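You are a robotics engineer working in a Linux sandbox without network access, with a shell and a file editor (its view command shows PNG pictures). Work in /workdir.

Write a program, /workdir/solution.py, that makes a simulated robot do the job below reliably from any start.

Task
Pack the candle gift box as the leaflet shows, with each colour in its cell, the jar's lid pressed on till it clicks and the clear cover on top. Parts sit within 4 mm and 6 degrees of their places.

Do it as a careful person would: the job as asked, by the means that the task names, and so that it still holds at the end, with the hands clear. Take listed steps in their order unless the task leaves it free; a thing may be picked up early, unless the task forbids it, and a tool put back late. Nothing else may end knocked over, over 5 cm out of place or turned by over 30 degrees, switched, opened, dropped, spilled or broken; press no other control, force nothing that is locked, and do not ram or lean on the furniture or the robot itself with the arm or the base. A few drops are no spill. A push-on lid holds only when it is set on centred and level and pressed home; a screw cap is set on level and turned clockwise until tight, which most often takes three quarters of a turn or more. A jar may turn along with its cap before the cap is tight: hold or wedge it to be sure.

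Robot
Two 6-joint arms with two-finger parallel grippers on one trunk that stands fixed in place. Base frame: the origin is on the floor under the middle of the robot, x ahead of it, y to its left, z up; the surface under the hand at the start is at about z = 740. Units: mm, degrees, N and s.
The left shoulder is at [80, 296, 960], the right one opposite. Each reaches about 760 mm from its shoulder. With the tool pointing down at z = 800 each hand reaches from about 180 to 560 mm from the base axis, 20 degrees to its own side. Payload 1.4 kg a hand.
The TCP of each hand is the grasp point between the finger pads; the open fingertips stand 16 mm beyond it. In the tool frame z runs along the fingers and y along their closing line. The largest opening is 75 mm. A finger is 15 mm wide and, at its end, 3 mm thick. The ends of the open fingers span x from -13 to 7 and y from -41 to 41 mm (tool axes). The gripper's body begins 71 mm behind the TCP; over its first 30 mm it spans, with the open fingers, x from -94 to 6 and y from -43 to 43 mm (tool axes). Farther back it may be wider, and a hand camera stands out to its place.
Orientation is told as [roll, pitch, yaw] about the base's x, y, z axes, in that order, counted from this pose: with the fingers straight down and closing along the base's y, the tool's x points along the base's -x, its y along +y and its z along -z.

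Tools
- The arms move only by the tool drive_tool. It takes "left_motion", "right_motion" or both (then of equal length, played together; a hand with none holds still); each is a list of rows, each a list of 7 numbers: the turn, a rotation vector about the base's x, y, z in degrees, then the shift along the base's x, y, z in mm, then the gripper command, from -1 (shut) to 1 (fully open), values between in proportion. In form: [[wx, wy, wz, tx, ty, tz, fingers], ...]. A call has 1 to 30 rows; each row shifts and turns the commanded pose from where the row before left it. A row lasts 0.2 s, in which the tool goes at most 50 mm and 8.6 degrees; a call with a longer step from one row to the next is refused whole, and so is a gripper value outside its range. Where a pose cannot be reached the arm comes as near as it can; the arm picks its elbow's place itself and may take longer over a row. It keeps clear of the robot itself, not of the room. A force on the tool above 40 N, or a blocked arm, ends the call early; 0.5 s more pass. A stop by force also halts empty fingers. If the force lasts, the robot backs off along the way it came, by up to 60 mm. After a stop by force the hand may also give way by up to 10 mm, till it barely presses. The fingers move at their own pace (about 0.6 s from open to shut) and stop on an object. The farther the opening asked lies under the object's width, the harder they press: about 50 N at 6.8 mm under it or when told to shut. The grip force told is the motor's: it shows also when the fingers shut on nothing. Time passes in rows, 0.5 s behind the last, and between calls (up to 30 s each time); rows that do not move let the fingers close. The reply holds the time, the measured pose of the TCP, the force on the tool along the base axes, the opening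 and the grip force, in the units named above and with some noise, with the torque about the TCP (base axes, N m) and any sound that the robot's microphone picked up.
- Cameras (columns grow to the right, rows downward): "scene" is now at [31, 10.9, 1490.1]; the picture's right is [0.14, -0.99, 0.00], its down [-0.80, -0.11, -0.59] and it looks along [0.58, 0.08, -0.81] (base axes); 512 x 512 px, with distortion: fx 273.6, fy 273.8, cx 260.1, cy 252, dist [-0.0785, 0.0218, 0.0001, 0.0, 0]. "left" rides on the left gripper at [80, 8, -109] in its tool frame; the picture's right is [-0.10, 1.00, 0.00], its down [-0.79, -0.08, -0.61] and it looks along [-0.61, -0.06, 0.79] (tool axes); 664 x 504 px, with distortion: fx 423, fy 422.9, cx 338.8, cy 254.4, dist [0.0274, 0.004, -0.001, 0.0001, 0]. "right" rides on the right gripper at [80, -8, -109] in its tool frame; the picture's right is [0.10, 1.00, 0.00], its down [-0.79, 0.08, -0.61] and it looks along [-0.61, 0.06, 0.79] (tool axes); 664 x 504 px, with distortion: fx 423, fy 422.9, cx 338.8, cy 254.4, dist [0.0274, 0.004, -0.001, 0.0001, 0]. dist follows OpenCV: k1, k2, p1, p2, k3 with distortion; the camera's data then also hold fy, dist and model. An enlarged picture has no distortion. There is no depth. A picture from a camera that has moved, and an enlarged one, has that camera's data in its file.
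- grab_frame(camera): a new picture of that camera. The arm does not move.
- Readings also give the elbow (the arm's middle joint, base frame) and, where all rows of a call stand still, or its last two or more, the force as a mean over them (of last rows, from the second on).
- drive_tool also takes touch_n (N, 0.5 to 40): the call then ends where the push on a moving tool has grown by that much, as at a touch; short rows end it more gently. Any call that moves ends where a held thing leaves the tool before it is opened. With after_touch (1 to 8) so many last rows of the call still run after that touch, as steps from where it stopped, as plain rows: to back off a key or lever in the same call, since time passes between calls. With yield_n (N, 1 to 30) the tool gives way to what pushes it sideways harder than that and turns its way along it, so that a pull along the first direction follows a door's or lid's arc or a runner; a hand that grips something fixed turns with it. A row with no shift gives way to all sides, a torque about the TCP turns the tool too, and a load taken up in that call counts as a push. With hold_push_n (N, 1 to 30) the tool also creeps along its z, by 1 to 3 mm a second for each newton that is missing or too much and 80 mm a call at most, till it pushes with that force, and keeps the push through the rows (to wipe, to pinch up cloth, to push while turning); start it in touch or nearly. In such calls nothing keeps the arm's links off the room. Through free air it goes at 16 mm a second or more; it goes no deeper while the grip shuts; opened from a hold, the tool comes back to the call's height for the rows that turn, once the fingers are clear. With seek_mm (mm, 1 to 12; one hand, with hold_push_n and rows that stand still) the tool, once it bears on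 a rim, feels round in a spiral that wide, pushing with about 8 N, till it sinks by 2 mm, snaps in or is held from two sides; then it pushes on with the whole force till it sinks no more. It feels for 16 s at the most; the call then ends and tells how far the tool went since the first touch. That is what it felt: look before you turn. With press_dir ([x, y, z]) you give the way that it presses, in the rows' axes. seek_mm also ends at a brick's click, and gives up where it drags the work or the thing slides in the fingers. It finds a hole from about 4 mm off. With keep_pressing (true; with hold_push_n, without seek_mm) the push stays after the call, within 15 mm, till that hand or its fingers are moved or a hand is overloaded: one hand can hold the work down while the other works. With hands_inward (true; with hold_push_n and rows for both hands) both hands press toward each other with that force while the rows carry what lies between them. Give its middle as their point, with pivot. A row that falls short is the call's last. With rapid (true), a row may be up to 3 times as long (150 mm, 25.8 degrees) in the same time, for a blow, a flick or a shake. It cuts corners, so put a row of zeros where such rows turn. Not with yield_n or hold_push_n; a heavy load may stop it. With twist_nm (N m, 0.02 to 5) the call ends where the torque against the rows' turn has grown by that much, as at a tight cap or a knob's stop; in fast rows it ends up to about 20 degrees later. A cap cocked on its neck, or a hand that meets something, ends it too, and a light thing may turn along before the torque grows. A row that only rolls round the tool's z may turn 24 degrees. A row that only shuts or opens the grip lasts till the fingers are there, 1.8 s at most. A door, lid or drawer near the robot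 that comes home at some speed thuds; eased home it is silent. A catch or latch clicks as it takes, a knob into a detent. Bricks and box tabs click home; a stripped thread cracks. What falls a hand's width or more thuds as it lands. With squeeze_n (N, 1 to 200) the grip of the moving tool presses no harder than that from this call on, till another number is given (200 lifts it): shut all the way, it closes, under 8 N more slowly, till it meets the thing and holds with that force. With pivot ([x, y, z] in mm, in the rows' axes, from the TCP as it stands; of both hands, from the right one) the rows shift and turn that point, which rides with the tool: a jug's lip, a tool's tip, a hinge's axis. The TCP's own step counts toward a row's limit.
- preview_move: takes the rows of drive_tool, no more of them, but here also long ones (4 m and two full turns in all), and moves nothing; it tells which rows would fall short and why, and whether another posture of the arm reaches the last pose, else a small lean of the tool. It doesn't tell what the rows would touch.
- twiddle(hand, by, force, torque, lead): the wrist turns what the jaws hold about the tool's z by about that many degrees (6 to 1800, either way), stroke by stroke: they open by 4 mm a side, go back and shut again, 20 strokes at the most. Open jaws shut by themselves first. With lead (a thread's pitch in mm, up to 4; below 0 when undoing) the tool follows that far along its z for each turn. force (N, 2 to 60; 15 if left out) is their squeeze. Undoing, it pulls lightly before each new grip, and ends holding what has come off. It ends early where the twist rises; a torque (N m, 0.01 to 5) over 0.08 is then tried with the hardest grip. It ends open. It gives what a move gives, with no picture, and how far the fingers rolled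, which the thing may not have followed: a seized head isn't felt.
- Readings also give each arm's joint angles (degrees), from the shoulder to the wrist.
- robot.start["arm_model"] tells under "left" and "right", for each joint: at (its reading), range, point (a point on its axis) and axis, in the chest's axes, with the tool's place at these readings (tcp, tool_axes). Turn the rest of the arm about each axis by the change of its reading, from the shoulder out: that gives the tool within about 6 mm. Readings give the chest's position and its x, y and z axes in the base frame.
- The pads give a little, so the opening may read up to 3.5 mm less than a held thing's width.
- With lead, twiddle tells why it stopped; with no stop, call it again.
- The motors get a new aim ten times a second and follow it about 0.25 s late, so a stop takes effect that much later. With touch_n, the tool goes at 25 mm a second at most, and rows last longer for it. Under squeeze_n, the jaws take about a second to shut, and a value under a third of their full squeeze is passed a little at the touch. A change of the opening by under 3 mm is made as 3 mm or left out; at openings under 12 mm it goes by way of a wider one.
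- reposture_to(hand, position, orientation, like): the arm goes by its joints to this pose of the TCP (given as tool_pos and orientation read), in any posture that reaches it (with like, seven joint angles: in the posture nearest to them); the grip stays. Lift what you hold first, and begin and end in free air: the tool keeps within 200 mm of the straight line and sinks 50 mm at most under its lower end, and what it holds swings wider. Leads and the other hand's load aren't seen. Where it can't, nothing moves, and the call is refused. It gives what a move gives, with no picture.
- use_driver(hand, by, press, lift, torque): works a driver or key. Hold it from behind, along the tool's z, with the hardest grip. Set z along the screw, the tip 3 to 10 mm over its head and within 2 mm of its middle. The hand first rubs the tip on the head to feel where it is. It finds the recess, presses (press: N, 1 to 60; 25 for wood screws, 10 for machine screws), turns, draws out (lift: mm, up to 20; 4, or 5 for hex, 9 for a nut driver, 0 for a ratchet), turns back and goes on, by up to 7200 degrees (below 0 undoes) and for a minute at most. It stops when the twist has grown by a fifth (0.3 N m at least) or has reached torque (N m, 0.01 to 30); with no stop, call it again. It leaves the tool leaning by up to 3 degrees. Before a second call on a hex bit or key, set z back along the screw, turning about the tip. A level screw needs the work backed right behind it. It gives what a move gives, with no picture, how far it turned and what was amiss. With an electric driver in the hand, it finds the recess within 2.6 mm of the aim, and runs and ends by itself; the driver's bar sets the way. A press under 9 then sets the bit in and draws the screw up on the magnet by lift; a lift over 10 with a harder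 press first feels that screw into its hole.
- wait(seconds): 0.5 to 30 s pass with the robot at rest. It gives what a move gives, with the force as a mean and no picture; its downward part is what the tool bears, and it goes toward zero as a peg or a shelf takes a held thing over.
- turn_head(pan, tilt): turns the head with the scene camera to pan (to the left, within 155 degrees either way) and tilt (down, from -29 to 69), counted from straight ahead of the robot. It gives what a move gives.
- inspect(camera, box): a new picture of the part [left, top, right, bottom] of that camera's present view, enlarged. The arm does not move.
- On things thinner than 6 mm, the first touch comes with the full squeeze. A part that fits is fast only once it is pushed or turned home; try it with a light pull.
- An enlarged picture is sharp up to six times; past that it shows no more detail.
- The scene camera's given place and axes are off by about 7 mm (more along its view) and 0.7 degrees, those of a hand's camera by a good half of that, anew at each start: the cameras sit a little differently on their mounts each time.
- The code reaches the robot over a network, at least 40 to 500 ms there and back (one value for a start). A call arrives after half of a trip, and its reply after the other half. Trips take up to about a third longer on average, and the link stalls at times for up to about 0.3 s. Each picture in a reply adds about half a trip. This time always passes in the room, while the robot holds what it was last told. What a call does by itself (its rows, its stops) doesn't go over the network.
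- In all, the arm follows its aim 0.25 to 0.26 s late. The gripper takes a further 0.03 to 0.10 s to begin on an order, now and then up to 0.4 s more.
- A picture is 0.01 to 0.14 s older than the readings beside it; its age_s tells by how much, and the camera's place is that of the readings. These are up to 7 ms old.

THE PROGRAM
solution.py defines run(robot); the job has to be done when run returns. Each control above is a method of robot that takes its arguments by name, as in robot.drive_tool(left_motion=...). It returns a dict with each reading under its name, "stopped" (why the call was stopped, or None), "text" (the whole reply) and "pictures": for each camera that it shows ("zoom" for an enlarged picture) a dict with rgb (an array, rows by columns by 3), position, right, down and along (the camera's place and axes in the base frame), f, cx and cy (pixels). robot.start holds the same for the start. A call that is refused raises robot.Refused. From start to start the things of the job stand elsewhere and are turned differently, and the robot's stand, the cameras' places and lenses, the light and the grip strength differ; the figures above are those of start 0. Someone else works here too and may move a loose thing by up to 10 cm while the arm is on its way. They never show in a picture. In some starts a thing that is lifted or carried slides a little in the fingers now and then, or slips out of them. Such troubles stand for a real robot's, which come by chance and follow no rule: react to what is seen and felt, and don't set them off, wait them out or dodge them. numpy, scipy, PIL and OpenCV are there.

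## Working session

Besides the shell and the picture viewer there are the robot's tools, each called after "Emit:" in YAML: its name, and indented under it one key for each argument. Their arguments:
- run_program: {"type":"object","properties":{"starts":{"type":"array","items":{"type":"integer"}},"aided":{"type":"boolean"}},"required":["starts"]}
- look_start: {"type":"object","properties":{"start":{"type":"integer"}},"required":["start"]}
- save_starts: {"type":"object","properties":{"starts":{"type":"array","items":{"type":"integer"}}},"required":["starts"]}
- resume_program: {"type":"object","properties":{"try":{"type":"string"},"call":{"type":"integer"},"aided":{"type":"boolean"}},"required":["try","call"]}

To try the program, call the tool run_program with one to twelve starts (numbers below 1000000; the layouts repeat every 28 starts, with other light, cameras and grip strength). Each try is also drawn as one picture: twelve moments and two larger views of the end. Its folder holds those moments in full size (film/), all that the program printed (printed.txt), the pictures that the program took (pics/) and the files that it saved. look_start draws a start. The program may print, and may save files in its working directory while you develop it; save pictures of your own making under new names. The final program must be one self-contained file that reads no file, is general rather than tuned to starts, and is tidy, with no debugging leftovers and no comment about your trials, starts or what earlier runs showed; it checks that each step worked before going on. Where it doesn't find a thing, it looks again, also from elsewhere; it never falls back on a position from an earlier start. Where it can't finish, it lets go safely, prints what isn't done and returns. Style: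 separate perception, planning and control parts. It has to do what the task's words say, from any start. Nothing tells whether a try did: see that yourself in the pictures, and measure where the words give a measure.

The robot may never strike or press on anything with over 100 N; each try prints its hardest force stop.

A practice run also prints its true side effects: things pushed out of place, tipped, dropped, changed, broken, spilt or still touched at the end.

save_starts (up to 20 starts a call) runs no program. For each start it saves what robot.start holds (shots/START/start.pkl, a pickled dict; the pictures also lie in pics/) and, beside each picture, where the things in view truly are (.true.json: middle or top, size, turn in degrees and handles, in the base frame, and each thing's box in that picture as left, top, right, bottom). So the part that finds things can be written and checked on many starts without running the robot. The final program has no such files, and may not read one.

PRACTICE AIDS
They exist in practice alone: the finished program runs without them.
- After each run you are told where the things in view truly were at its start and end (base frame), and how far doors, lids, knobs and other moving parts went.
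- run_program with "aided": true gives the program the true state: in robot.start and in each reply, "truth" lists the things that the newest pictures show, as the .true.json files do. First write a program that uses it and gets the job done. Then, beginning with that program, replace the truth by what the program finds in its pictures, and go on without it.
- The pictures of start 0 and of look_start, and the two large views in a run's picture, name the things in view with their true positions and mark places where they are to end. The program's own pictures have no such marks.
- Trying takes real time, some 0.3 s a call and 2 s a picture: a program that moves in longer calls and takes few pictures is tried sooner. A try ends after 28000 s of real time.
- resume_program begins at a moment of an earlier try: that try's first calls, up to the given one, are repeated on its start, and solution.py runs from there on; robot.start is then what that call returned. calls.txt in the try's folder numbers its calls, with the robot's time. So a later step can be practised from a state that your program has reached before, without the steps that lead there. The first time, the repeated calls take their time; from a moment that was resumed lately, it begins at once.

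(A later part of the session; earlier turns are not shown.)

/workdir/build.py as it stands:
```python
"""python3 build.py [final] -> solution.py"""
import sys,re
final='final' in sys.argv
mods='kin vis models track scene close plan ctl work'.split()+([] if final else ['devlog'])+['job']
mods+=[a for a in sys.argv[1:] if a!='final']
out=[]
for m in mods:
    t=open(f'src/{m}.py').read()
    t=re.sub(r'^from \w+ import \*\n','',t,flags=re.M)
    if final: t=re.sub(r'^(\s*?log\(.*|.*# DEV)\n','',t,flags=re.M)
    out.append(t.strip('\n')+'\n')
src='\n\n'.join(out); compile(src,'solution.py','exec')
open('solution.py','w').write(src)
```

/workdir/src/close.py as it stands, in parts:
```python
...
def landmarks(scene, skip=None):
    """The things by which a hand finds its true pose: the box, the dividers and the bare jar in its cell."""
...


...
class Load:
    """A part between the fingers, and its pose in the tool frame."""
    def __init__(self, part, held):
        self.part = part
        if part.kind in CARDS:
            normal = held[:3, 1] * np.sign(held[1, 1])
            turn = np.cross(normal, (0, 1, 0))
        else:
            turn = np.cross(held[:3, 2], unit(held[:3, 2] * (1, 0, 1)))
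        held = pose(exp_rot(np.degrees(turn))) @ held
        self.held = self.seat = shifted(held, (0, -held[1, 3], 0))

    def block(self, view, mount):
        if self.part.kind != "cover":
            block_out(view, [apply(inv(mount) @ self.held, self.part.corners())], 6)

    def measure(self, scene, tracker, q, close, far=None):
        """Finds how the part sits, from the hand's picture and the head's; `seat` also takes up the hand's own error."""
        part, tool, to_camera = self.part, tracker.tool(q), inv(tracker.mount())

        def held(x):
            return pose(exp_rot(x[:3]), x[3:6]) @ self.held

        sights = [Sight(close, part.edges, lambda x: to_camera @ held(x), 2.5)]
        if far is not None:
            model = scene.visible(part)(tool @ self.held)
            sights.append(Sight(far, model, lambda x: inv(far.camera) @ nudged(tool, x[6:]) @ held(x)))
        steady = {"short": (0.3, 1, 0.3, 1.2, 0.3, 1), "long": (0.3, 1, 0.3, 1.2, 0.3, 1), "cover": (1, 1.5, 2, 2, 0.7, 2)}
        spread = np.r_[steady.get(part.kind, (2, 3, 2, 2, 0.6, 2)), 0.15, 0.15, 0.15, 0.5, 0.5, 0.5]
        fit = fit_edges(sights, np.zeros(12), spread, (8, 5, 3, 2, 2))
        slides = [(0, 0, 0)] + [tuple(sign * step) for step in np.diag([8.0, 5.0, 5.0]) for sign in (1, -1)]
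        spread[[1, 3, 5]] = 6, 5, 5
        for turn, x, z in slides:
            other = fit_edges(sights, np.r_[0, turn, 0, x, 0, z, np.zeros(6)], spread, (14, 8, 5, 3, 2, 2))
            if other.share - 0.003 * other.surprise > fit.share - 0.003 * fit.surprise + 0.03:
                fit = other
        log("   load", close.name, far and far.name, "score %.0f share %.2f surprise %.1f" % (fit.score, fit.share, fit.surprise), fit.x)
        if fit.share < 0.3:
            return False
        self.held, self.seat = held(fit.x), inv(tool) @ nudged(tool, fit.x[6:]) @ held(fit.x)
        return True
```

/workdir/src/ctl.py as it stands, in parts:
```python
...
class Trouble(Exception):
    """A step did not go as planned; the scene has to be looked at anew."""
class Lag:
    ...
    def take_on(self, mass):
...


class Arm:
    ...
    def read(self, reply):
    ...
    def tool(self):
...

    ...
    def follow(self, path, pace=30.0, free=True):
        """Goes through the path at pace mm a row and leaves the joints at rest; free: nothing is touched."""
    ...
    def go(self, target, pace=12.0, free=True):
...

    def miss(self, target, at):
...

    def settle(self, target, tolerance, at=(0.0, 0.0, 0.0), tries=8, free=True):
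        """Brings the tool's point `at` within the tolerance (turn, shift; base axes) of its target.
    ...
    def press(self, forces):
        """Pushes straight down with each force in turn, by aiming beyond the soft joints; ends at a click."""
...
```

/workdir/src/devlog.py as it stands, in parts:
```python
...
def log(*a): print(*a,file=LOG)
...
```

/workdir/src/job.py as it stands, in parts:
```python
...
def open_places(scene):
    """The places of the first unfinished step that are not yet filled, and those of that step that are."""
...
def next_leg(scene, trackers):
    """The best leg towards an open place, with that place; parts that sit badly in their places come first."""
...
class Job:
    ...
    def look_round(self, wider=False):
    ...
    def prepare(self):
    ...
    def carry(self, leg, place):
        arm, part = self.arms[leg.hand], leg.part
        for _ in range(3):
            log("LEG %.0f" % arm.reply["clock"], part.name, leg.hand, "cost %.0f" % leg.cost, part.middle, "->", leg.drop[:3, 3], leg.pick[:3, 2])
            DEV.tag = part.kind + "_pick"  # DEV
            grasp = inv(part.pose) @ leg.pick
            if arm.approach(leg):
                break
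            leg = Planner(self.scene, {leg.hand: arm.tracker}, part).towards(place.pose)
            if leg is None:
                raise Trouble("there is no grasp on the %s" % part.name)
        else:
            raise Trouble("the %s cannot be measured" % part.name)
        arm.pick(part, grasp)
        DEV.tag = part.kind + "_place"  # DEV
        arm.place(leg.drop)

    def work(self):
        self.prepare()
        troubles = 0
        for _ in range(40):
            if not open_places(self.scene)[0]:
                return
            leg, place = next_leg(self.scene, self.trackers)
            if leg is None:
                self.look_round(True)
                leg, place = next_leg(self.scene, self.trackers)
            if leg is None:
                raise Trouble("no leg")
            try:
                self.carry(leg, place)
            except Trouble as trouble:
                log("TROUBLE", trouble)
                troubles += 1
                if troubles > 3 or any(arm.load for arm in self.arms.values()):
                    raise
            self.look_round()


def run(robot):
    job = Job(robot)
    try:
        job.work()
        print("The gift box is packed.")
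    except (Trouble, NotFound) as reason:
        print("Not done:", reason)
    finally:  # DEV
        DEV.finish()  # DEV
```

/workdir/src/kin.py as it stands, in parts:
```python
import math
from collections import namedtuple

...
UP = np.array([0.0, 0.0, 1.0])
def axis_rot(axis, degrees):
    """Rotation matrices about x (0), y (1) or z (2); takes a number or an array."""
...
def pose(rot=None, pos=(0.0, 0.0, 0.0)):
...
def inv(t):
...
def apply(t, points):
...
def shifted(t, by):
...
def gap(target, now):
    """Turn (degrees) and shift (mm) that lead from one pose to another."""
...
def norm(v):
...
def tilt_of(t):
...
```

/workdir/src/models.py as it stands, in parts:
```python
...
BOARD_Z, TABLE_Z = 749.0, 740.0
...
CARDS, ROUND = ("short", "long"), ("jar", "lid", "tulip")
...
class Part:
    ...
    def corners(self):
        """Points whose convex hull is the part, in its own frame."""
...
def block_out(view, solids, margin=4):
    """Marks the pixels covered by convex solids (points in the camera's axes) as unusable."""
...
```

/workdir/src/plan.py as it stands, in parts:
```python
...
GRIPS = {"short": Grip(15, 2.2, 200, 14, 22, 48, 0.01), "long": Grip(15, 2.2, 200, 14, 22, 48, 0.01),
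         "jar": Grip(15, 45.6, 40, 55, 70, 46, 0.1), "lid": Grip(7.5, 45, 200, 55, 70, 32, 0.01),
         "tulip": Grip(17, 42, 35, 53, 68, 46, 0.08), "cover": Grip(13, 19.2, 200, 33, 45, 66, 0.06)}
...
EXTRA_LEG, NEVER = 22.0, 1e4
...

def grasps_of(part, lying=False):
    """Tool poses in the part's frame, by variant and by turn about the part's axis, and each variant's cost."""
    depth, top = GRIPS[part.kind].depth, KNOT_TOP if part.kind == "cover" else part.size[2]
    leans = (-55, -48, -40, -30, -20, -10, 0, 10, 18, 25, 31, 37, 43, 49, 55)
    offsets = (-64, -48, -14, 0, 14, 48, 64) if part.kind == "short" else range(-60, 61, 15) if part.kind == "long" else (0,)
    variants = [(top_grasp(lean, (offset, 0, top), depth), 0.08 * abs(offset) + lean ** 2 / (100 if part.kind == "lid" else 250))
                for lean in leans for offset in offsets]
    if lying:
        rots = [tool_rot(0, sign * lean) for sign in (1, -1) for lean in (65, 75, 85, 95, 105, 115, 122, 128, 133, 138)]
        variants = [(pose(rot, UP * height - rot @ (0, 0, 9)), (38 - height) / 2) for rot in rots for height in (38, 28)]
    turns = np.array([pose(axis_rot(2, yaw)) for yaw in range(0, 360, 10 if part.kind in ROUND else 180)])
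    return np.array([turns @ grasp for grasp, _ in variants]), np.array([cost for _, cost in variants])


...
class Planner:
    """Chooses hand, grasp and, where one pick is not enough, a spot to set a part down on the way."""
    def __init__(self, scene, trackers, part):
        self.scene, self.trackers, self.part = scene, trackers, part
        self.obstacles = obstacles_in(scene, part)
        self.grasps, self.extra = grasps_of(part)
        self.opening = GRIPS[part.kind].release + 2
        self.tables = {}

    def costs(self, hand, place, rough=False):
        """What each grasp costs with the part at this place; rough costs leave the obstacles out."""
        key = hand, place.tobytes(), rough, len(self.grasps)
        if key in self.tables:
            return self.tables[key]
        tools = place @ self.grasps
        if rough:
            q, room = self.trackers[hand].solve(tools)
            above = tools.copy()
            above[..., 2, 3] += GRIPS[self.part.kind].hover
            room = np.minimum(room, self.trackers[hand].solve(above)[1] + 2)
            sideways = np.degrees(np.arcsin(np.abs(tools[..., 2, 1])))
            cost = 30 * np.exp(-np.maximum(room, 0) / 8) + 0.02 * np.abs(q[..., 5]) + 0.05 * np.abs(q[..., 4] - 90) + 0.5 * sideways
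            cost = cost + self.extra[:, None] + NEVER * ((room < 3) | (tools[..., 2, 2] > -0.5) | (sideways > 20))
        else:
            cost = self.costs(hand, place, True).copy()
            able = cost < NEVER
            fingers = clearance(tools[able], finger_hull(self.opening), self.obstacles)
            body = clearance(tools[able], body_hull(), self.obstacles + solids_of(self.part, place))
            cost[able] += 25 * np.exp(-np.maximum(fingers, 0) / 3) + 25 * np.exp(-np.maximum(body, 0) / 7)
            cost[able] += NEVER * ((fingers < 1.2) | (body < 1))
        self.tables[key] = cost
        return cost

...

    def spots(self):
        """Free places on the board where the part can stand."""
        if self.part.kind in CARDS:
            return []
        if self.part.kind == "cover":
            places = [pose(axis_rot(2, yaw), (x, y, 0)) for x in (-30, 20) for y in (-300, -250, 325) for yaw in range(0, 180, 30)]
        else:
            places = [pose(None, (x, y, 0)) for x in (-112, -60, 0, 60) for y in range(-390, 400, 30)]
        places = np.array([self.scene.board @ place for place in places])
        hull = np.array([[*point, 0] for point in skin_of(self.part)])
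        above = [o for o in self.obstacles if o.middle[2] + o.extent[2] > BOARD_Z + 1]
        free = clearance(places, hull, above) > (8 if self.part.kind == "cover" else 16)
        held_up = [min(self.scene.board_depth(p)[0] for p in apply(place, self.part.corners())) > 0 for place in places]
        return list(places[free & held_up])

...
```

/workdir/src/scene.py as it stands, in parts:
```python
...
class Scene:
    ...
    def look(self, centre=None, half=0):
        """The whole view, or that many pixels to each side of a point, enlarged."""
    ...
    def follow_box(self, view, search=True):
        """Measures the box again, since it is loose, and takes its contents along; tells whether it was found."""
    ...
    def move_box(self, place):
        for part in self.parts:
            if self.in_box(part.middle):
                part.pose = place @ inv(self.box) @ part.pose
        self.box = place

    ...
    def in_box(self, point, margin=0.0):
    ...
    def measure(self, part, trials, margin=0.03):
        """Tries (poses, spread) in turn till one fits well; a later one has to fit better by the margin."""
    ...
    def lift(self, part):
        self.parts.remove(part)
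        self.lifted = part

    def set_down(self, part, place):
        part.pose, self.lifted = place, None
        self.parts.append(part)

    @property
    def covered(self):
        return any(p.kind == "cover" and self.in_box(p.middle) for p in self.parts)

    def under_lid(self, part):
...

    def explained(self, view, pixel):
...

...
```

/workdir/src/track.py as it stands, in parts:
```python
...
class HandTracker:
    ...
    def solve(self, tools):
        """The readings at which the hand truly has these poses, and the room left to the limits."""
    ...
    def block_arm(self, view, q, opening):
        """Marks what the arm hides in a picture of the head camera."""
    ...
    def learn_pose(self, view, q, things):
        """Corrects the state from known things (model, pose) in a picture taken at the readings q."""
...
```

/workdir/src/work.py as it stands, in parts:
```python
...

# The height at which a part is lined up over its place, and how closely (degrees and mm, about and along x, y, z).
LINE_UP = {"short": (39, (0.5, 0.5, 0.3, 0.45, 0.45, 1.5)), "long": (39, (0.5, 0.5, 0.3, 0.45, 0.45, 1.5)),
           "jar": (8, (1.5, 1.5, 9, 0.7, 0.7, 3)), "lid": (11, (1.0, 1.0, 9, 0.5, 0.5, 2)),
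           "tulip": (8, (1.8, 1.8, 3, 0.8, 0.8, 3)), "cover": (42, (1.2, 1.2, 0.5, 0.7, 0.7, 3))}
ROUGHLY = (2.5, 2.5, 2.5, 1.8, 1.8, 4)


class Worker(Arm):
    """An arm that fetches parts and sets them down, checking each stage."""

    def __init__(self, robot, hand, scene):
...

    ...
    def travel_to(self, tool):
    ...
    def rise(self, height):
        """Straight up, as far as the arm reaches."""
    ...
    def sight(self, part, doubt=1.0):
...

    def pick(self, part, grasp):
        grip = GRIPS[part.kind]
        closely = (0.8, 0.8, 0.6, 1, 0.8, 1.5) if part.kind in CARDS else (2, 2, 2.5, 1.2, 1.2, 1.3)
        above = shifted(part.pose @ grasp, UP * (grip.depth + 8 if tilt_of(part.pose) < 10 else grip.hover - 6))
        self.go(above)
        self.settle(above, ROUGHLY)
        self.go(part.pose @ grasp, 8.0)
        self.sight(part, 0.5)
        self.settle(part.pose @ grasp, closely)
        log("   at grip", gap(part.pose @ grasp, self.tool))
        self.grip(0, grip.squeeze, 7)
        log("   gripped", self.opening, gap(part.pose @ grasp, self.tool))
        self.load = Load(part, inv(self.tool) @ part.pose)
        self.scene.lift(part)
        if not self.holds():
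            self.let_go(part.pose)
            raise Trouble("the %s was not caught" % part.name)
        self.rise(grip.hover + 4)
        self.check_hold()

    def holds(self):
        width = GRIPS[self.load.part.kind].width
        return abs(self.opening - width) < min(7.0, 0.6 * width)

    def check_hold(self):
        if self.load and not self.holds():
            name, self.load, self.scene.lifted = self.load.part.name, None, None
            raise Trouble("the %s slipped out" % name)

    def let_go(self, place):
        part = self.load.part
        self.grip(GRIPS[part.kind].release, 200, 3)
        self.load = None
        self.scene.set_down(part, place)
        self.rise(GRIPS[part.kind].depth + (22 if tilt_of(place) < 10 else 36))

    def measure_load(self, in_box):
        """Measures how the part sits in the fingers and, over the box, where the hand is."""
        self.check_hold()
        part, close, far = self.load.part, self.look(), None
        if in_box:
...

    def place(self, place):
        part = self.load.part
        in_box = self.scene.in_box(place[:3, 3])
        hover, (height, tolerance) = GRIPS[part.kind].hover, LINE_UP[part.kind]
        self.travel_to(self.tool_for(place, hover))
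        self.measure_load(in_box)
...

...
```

```bash
cd /workdir; python3 - <<'EOF'
t=open('src/work.py').read()
head=t[:t.index("# The height at which a part is lined up")]
mid=t[t.index("class Worker(Arm):"):t.index("    def pick(self, part, grasp):")]
new_head='''# The height at which a part is lined up over its place, and how closely (degrees and mm, about and along x, y, z).
LINE_UP = {"short": (46, (0.8, 0.8, 0.35, 0.6, 0.6, 2)), "long": (46, (0.8, 0.8, 0.35, 0.6, 0.6, 2)),
           "jar": (6, (1.5, 1.5, 9, 0.7, 0.7, 2.5)), "lid": (10, (1.0, 1.0, 9, 0.5, 0.5, 2)),
           "tulip": (6, (1.8, 1.8, 3, 0.7, 0.7, 2.5)), "cover": (42, (1.2, 1.2, 0.5, 0.7, 0.7, 3))}
ROUGHLY = (2.5, 2.5, 2.5, 1.8, 1.8, 4)
LID_FORCES = (8, 15, 22, 28, 33)


'''
tail='''    def pick(self, part, grasp):
        grip = GRIPS[part.kind]
        closely = (0.8, 0.8, 0.6, 1, 0.8, 1.5) if part.kind in CARDS else (2, 2, 2.5, 1.2, 1.2, 1.3)
        above = shifted(part.pose @ grasp, UP * (grip.depth + 8 if tilt_of(part.pose) < 10 else grip.hover - 6))
        self.go(above)
        self.settle(above, ROUGHLY)
        self.go(part.pose @ grasp, 8.0)
        self.sight(part, 0.5)
        self.settle(part.pose @ grasp, closely)
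        self.grip(0, grip.squeeze, 7)
        log("   gripped", self.opening, gap(part.pose @ grasp, self.tool))
        self.load = Load(part, inv(self.tool) @ part.pose)
        self.lag.take_on(grip.mass)
        self.scene.lift(part)
        if not self.holds():
            self.let_go(part.pose)
            raise Trouble("the %s was not caught" % part.name)
        self.rise(grip.hover + 4)
        self.check_hold()

    def holds(self):
        width = GRIPS[self.load.part.kind].width
        return abs(self.opening - width) < min(7.0, 0.6 * width)

    def check_hold(self):
        if self.load and not self.holds():
            raise Trouble("the %s slipped out" % self.unload().name)

    def unload(self):
        part, self.load, self.scene.lifted = self.load.part, None, None
        self.lag.take_on(-GRIPS[part.kind].mass)
        return part

    def let_go(self, place):
        grip = GRIPS[self.load.part.kind]
        self.grip(grip.release, 200, 3)
        self.scene.set_down(self.unload(), place)
        self.rise(grip.depth + (22 if tilt_of(place) < 10 else 36))

    def measure_load(self, in_box):
        """Measures how the part sits in the fingers and, over the box, where the box and the hand are."""
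        self.check_hold()
        load, close, far = self.load, self.look(), None
        if in_box and load.part.kind not in ("tulip", "jar"):
            far = self.scene.look(apply(self.scene.box, UP * 30), 56 if load.part.kind == "cover" else 48)
            self.tracker.block_arm(far, self.q, self.opening)
            self.scene.follow_box(load.blocking(far, self.tool), False)
        if in_box and not self.tracker.learn_pose(load.blocking(close, self.tool), self.q, landmarks(self.scene, load.part)):
            raise Trouble("the box is not where it was")
        if not load.measure(self.scene, self.tracker, self.q, close, far):
            raise Trouble("the %s cannot be made out in the hand" % load.part.name)

    @property
    def goal(self):
        """Where the load is to go; a place in the box moves with the box."""
        boxed, place = self.load.goal
        return self.scene.box @ place if boxed else place

    def tool_for(self, height, offset=np.eye(4)):
        return shifted(self.goal @ offset, UP * height) @ inv(self.load.seat)

    def line_up(self, height, tolerance, offset=np.eye(4), free=True):
        """Brings the part to that height over its place; tells how far it had been off, in mm."""
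        target, at = self.tool_for(height, offset), self.load.seat[:3, 3]
        off = self.miss(target, at)
        self.settle(target, tolerance, at, 8 if free else 3, free)
        return norm(off[3:5]) + norm(off[:3])

    def lower(self, height, offset=np.eye(4)):
        self.go(self.tool_for(height, offset), 5.0, False)
        log("   lower", height, self.miss(self.tool_for(height, offset), self.load.seat[:3, 3]), self.force)

    def bring_over(self, offset=np.eye(4)):
        height, tolerance = LINE_UP[self.load.part.kind]
        self.go(self.tool_for(height, offset), 8.0)
        self.line_up(height, ROUGHLY, offset)
        for _ in range(3):
            self.measure_load(True)
            if self.line_up(height, tolerance, offset) < 4.5:
                break

    def place(self, place):
        """Carries the load to a place and sets it down there."""
        kind, boxed = self.load.part.kind, self.scene.in_box(place[:3, 3])
        self.load.goal = boxed, inv(self.scene.box) @ place if boxed else place
        self.travel_to(self.tool_for(GRIPS[kind].hover))
        self.measure_load(boxed)
        if not Planner(self.scene, {self.hand: self.tracker}, self.load.part).allows(self.load.held, self.goal):
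            raise Trouble("the %s has shifted in the fingers" % self.load.part.name)
        if boxed and kind in CARDS:
            self.slot_in()
        elif boxed:
            self.line_up(GRIPS[kind].hover, ROUGHLY)
            self.bring_over()
            for height in {"lid": (2,), "cover": (28, 12, -1)}.get(kind, (-1,)):
                self.lower(height)
            if kind == "lid":
                self.scene.clicked = self.press(LID_FORCES)
        else:
            self.go(self.tool_for(9), 8.0)
            self.line_up(9, (1.5, 1.5, 4, 3, 3, 3))
            self.lower(-3)
        self.check_hold()
        self.let_go(self.goal)

    def slot_in(self):
        """Dips one end of a divider into the box, slides it up to its wall, and lets the other end follow."""
        def stage(end, tilt, shift):
            return pose(axis_rot(1, end * tilt), (end * shift, 0, 0))

        end = max((1, -1), key=lambda end: min(self.tracker.solve(self.tool_for(z, stage(end, 4, -3)))[1] for z in (35, 46)))
        self.bring_over(stage(end, 4, -3))
        self.lower(35, stage(end, 4, -3))
        self.line_up(35, (1.5, 1.5, 0.8, 1.6, 1.6, 3), stage(end, 4, -3), False)
        self.lower(34, stage(end, 4, 2))
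        self.lower(22, stage(end, 0, 1.5))
        self.measure_load(True)
        ends = apply(inv(self.goal) @ self.tool @ self.load.seat, np.outer((1, -1), self.load.part.size * (1, 0, 0)))
        log("   ends", end, ends.ravel())
        if ends[:, 2].max() > 30:
            raise Trouble("the %s does not go in" % self.load.part.name)
        for height in (10, -1.5):
            self.lower(height)

    def back_off(self):
        """Lifts the hand clear after a trouble."""
        if not self.load and self.opening < 10:
            self.grip(GRIPS["long"].release, 200)
        if self.tool[2, 3] < BOARD_Z + 100:
            self.rise(BOARD_Z + 115 - self.tool[2, 3])
        self.check_hold()
'''
open('src/work.py','w').write(head+new_head+mid+tail)

t=open('src/close.py').read()
old=t[t.index("    def block(self, view, mount):"):t.index("    def measure(self, scene, tracker")]
t=t.replace(old,'''    def blocking(self, view, tool):
        """A copy of the picture with the part blocked out."""
        view = copy.copy(view)
        if self.part.kind != "cover":
            block_out(view, [apply(inv(view.camera) @ tool @ self.held, self.part.corners())], 6)
        return view

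''')
t=t.replace('''        self.part = part
        if part.kind in CARDS:''','''        self.part, self.origin, self.goal = part, part.pose, None
        if part.kind in CARDS:''')
open('src/close.py','w').write(t)
t=open('src/kin.py').read()
t=t.replace("import math\n","import copy\nimport math\n")
open('src/kin.py','w').write(t)
t=open('src/scene.py').read()
t=t.replace("        part.pose, self.lifted = place, None\n","        part.pose = place\n")
open('src/scene.py','w').write(t)

t=open('src/plan.py').read()
t=t.replace('''    def spots(self):''','''    def holding(self, held):
        """Plans from now on with the one grasp that the hand has, at each turn of the part about its axis."""
        self.grasps, self.extra, self.tables = (turns_of(self.part) @ inv(held))[None], np.zeros(1), {}
        self.least_room = -2.5

    def allows(self, held, place):
        self.holding(held)
        return all(self.costs(hand, place)[0, 0] < NEVER for hand in self.trackers)

    def put_down(self, hand, held, places):
        """The best pose at any of these places for a part that is already in the hand, or None."""
        self.holding(held)
        options = [(cost, place @ turn) for place in places for cost, turn in zip(self.costs(hand, place)[0], turns_of(self.part))]
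        cost, place = min(options, key=lambda option: option[0], default=(NEVER, None))
        return place if cost < NEVER else None

    def spots(self):''')
t=t.replace('''    turns = np.array([pose(axis_rot(2, yaw)) for yaw in range(0, 360, 10 if part.kind in ROUND else 180)])
    return np.array([turns @ grasp for''','''    return np.array([turns_of(part) @ grasp for''')
t=t.replace('''def grasps_of(part, lying=False):''','''def turns_of(part):
    """The turns about its axis after which a part looks the same."""
    return np.array([pose(axis_rot(2, yaw)) for yaw in range(0, 360, 10 if part.kind in ROUND else 180)])


def grasps_of(part, lying=False):''')
t=t.replace('''        self.tables = {}

    def costs''','''        self.tables, self.least_room = {}, 1.0

    def costs''')
t=t.replace("NEVER * ((room < 3) |","NEVER * ((room < self.least_room + 2) |")
t=t.replace("NEVER * ((fingers < 1.2) | (body < 1))","NEVER * (np.minimum(fingers, body) < self.least_room)")
t=t.replace("(tools[..., 2, 2] > -0.5)","(tools[..., 2, 2] > -0.45)")
open('src/plan.py','w').write(t)

t=open('src/job.py').read()
t=t[:t.index("    def work(self):")]+'''    def put_down(self, arm):
        """Sets down what a hand still holds: at its goal if that may yet work, else on a free spot."""
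        load, planner = arm.load, Planner(self.scene, self.trackers, arm.load.part)
        load.attempts += 1
        choices = [[arm.goal]] * bool(load.goal and load.attempts < 3) + [planner.spots(), [load.origin]]
        for places in choices:
            place = planner.put_down(arm.hand, load.held, places)
            if place is not None:
                return arm.place(place)
        raise Trouble("there is no place for the %s" % load.part.name)

    def advance(self):
        """Does the next pick and place."""
        for arm in self.arms.values():
            if arm.load:
                return self.put_down(arm)
        leg, place = next_leg(self.scene, self.trackers)
        if leg is None:
            self.look_round(True)
            leg, place = next_leg(self.scene, self.trackers)
        if leg is None:
            raise Trouble("no leg")
        self.carry(leg, place)

    def work(self):
        self.prepare()
        troubles = 0
        for _ in range(40):
            if not open_places(self.scene)[0]:
                return
            try:
                self.advance()
            except Trouble as trouble:
                log("TROUBLE", trouble)
                troubles += 1
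                if troubles > 4:
                    raise
                for arm in self.arms.values():
                    try:
                        arm.back_off()
                    except Trouble as trouble:
                        log("TROUBLE", trouble)
            self.look_round()


'''+t[t.index("def run(robot):"):]
t=t.replace('''        arm.pick(part, grasp)
''','''        arm.pick(part, grasp, leg.drop)
''').replace("        arm.place(leg.drop)\n","        arm.place()\n").replace("                return arm.place(place)\n","                arm.aim_at(place)\n                return arm.place()\n").replace("bool(load.goal and load.attempts < 3)","(load.attempts < 3)")
open('src/job.py','w').write(t)
t=open('src/close.py').read()
t=t.replace("self.part, self.origin, self.goal = part, part.pose, None","self.part, self.origin, self.goal, self.attempts = part, part.pose, None, 0")
open('src/close.py','w').write(t)
t=open('src/work.py').read()
t=t.replace("def pick(self, part, grasp):","def pick(self, part, grasp, goal):")
t=t.replace("        self.lag.take_on(grip.mass)\n","        self.aim_at(goal)\n        self.lag.take_on(grip.mass)\n")
t=t.replace('''    @property
    def goal(self):
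        """Where the load is to go; a place in the box moves with the box."""
''','''    def aim_at(self, place):
        """Notes where the load is to go; a place in the box moves with the box."""
        boxed = self.scene.in_box(place[:3, 3])
        self.load.goal = boxed, inv(self.scene.box) @ place if boxed else place

    @property
    def goal(self):
''')
t=t.replace('''    def place(self, place):
        """Carries the load to a place and sets it down there."""
        kind, boxed = self.load.part.kind, self.scene.in_box(place[:3, 3])
        self.load.goal = boxed, inv(self.scene.box) @ place if boxed else place
''','''    def place(self):
        """Carries the load to its goal and sets it down there."""
        kind, boxed = self.load.part.kind, self.load.goal[0]
''')
open('src/work.py','w').write(t)
EOF
python3 build.py && timeout 500 python3 devplan.py 0 1 2>&1 | tail -8 | cut -c1-300
```

```text
0 (483, 15) 15 legs 1s sho:L25(10) sho:L10(4) lon:L18(6) lon:L10(4) jar:R25(15) lid:R18(13) ora:L25(12) gre:L25(14) pin:R25(12) blu:R31(13) blu:R18(11) pin:R18(9) gre:R18(9) ora:R18(8) cov:L25(12)
1 (433, -35) 18 legs 10s sho:L18(7) sho:L10(4) lon:L18(6) lon:L10(4) jar:R25(15) lid:R-29(36)R10(7) ora:R25(12) gre:R18(11) pin:R18(10) blu:R18(10) blu:R10(11) pin:R11(51)R-41(43)R18(8) gre:R18(9) ora:R10(8) cov:L18(8)
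```

Emit:
run_program:
  starts: [0,1,3,10]
  aided: true

```text
start 0: the program ran to its end; ended at 1140 s after 613 calls; force stops 4, the hardest at 40 N; side effects: giftset jar lid is still touched; picture: runs/018_start0/film.png
truly, at the start (base frame, mm): short card divider middle [483.0, 245.0, 766.0], turned 0.0 degrees; short card divider middle [483.0, 212.0, 766.0], turned 0.0 degrees; long card divider middle [483.0, 179.0, 766.0], turned 0.0 degrees; long card divider middle [483.0, 146.0, 766.0], turned 0.0 degrees; pink tulip gift candle middle [534.0, -355.0, 776.0], turned 131.0 degrees; pink tulip gift candle middle [327.0, -172.0, 776.0], turned 146.0 degrees; green tulip gift candle middle [342.0, 179.0, 776.0], turned -109.0 degrees; green tulip gift candle middle [369.0, -352.0, 776.0], turned 131.0 degrees; orange tulip gift candle middle [508.0, -228.0, 776.0], turned -141.0 degrees; orange tulip gift candle middle [342.0, -32.0, 776.0], turned 176.0 degrees; blue tulip gift candle middle [311.0, -279.0, 776.0], turned 117.0 degrees; blue tulip gift candle middle [518.0, -135.0, 776.0], turned -90.0 degrees; white jar candle middle [403.0, -194.0, 773.0], turned -4.0 degrees; clear box cover middle [412.0, 436.0, 794.0], turned 82.0 degrees; wooden jar lid middle [438.0, -360.0, 757.0], turned 90.0 degrees; gift box board middle [448.0, 40.0, 751.0], turned -90.0 degrees
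truly, at the end (base frame, mm): short card divider middle [515.0, 24.0, 771.0], turned -92.0 degrees; short card divider middle [453.0, 26.0, 771.0], turned -92.0 degrees; long card divider middle [483.0, -4.0, 771.0], turned -2.0 degrees; long card divider middle [485.0, 54.0, 771.0], turned -2.0 degrees; pink tulip gift candle middle [534.0, -355.0, 776.0], turned 131.0 degrees; green tulip gift candle middle [342.0, 179.0, 776.0], turned -109.0 degrees; green tulip gift candle middle [369.0, -352.0, 776.0], turned 131.0 degrees; orange tulip gift candle middle [342.0, -32.0, 776.0], turned 176.0 degrees; blue tulip gift candle middle [311.0, -279.0, 776.0], turned 117.0 degrees; blue tulip gift candle middle [518.0, -135.0, 776.0], turned -90.0 degrees; white jar candle middle [484.0, 23.0, 778.0], turned 28.0 degrees; clear box cover middle [412.0, 436.0, 794.0], turned 82.0 degrees; wooden jar lid middle [482.0, 17.0, 809.0], turned 143.0 degrees; shallow pink gift box middle [484.0, 26.0, 768.0], turned -92.0 degrees; gift box board middle [448.0, 40.0, 751.0], turned -90.0 degrees; gift box leaflet middle [760.0, 55.0, 873.0], turned -81.0 degrees
Not done: the right hand was stopped: stopped in row 6 (right hand): the force on the tool passed its limit at 40 N (the readings are from after the stop); the commanded pose is now the measured one

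start 1: the program ran to its end; ended at 1069 s after 631 calls; force stops 0; side effects: giftset divider is still touched; picture: runs/018_start1/film.png
truly, at the start (base frame, mm): short card divider middle [433.0, 195.0, 766.0], turned 0.0 degrees; short card divider middle [433.0, 162.0, 766.0], turned 0.0 degrees; long card divider middle [433.0, 129.0, 766.0], turned 0.0 degrees; long card divider middle [433.0, 96.0, 766.0], turned 0.0 degrees; pink tulip gift candle middle [251.0, 1.0, 776.0], turned -148.0 degrees; pink tulip gift candle middle [506.0, -496.0, 760.0], turned 28.0 degrees; green tulip gift candle middle [292.0, -128.0, 776.0], turned 105.0 degrees; green tulip gift candle middle [509.0, -432.0, 776.0], turned 4.0 degrees; orange tulip gift candle middle [464.0, -249.0, 776.0], turned -155.0 degrees; orange tulip gift candle middle [288.0, -231.0, 776.0], turned 127.0 degrees; blue tulip gift candle middle [377.0, -273.0, 776.0], turned 9.0 degrees; blue tulip gift candle middle [468.0, -185.0, 776.0], turned -90.0 degrees; white jar candle middle [383.0, -189.0, 773.0], turned 10.0 degrees; clear box cover middle [509.0, 395.0, 792.0], turned -165.0 degrees; wooden jar lid middle [304.0, -455.0, 755.0], turned 17.0 degrees; gift box board middle [398.0, -10.0, 751.0], turned -90.0 degrees
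truly, at the end (base frame, mm): short card divider middle [468.0, -38.0, 771.0], turned -89.0 degrees; short card divider middle [406.0, -41.0, 771.0], turned -88.0 degrees; long card divider middle [438.0, -68.0, 771.0], turned 3.0 degrees; long card divider middle [439.0, -71.0, 805.0], turned 1.0 degrees; pink tulip gift candle middle [251.0, 1.0, 776.0], turned -148.0 degrees; pink tulip gift candle middle [506.0, -496.0, 760.0], turned 28.0 degrees; green tulip gift candle middle [292.0, -128.0, 776.0], turned 105.0 degrees; green tulip gift candle middle [509.0, -432.0, 776.0], turned 4.0 degrees; orange tulip gift candle middle [464.0, -249.0, 776.0], turned -155.0 degrees; orange tulip gift candle middle [288.0, -231.0, 776.0], turned 127.0 degrees; blue tulip gift candle middle [377.0, -273.0, 776.0], turned 9.0 degrees; blue tulip gift candle middle [468.0, -185.0, 776.0], turned -90.0 degrees; white jar candle middle [383.0, -189.0, 773.0], turned 10.0 degrees; clear box cover middle [509.0, 395.0, 792.0], turned -165.0 degrees; wooden jar lid middle [304.0, -457.0, 755.0], turned 17.0 degrees; shallow pink gift box middle [437.0, -40.0, 768.0], turned -89.0 degrees
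Not done: the long divider does not go in

start 3: the program ran to its end; ended at 999 s after 601 calls; force stops 0; side effects: none; picture: runs/018_start3/film.png
truly, at the start (base frame, mm): short card divider middle [483.0, 195.0, 766.0], turned 0.0 degrees; short card divider middle [483.0, 162.0, 766.0], turned 0.0 degrees; long card divider middle [483.0, 129.0, 766.0], turned 0.0 degrees; long card divider middle [483.0, 96.0, 766.0], turned 0.0 degrees; pink tulip gift candle middle [410.0, -185.0, 776.0], turned -39.0 degrees; pink tulip gift candle middle [275.0, -100.0, 767.0], turned -166.0 degrees; green tulip gift candle middle [280.0, -199.0, 767.0], turned -152.0 degrees; green tulip gift candle middle [349.0, -277.0, 776.0], turned 22.0 degrees; orange tulip gift candle middle [456.0, -418.0, 776.0], turned -90.0 degrees; orange tulip gift candle middle [381.0, -438.0, 776.0], turned -56.0 degrees; blue tulip gift candle middle [277.0, -398.0, 767.0], turned -153.0 degrees; blue tulip gift candle middle [514.0, -305.0, 776.0], turned 112.0 degrees; white jar candle middle [438.0, -261.0, 773.0], turned -90.0 degrees; clear box cover middle [481.0, 360.0, 794.0], turned 157.0 degrees; wooden jar lid middle [542.0, -413.0, 757.0], turned 131.0 degrees
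truly, at the end (base frame, mm): short card divider middle [456.0, -42.0, 771.0], turned -89.0 degrees; short card divider middle [518.0, -41.0, 771.0], turned -89.0 degrees; long card divider middle [487.0, -70.0, 771.0], turned 1.0 degrees; long card divider middle [486.0, -12.0, 771.0], turned 1.0 degrees; pink tulip gift candle middle [410.0, -185.0, 776.0], turned -39.0 degrees; pink tulip gift candle middle [275.0, -100.0, 767.0], turned -166.0 degrees; green tulip gift candle middle [280.0, -199.0, 767.0], turned -152.0 degrees; green tulip gift candle middle [349.0, -277.0, 776.0], turned 22.0 degrees; orange tulip gift candle middle [381.0, -438.0, 776.0], turned -56.0 degrees; white jar candle middle [488.0, -40.0, 778.0], turned -34.0 degrees; clear box cover middle [481.0, 360.0, 794.0], turned 157.0 degrees; wooden jar lid middle [488.0, -34.0, 808.0], turned -150.0 degrees; shallow pink gift box middle [487.0, -40.0, 768.0], turned -89.0 degrees; gift box board middle [448.0, -10.0, 751.0], turned -90.0 degrees; gift box leaflet middle [720.0, -91.0, 873.0], turned -90.0 degrees
Not done: the long divider was not caught

start 10: the program ran to its end; ended at 866 s after 522 calls; force stops 0; side effects: none; picture: runs/018_start10/film.png
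truly, at the start (base frame, mm): short card divider middle [483.0, 245.0, 766.0], turned 0.0 degrees; short card divider middle [483.0, 212.0, 766.0], turned 0.0 degrees; long card divider middle [483.0, 179.0, 766.0], turned 0.0 degrees; long card divider middle [483.0, 146.0, 766.0], turned 0.0 degrees; pink tulip gift candle middle [334.0, -111.0, 776.0], turned -65.0 degrees; pink tulip gift candle middle [370.0, -352.0, 776.0], turned 106.0 degrees; green tulip gift candle middle [278.0, -376.0, 767.0], turned -12.0 degrees; green tulip gift candle middle [594.0, -352.0, 776.0], turned -17.0 degrees; orange tulip gift candle middle [427.0, -271.0, 776.0], turned 56.0 degrees; orange tulip gift candle middle [440.0, -149.0, 776.0], turned 165.0 degrees; blue tulip gift candle middle [331.0, -226.0, 776.0], turned -47.0 degrees; blue tulip gift candle middle [518.0, -135.0, 776.0], turned -90.0 degrees; white jar candle middle [519.0, -202.0, 773.0], turned -39.0 degrees; clear box cover middle [419.0, 445.0, 794.0], turned 144.0 degrees; wooden jar lid middle [482.0, -355.0, 757.0], turned 49.0 degrees; shallow pink gift box middle [483.0, 15.0, 768.0], turned -90.0 degrees
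truly, at the end (base frame, mm): short card divider middle [455.0, 24.0, 771.0], turned -92.0 degrees; short card divider middle [517.0, 22.0, 771.0], turned -92.0 degrees; long card divider middle [485.0, -6.0, 771.0], turned -2.0 degrees; long card divider middle [488.0, 51.0, 785.0], turned -2.0 degrees; pink tulip gift candle middle [334.0, -111.0, 776.0], turned -66.0 degrees; pink tulip gift candle middle [370.0, -352.0, 776.0], turned 106.0 degrees; green tulip gift candle middle [278.0, -376.0, 767.0], turned -12.0 degrees; green tulip gift candle middle [594.0, -352.0, 776.0], turned -17.0 degrees; orange tulip gift candle middle [427.0, -271.0, 776.0], turned 56.0 degrees; orange tulip gift candle middle [440.0, -149.0, 776.0], turned 165.0 degrees; blue tulip gift candle middle [331.0, -226.0, 776.0], turned -47.0 degrees; blue tulip gift candle middle [518.0, -135.0, 776.0], turned -90.0 degrees; white jar candle middle [519.0, -202.0, 773.0], turned -39.0 degrees; clear box cover middle [419.0, 445.0, 794.0], turned 144.0 degrees; wooden jar lid middle [482.0, -355.0, 757.0], turned 49.0 degrees
Not done: no leg
```

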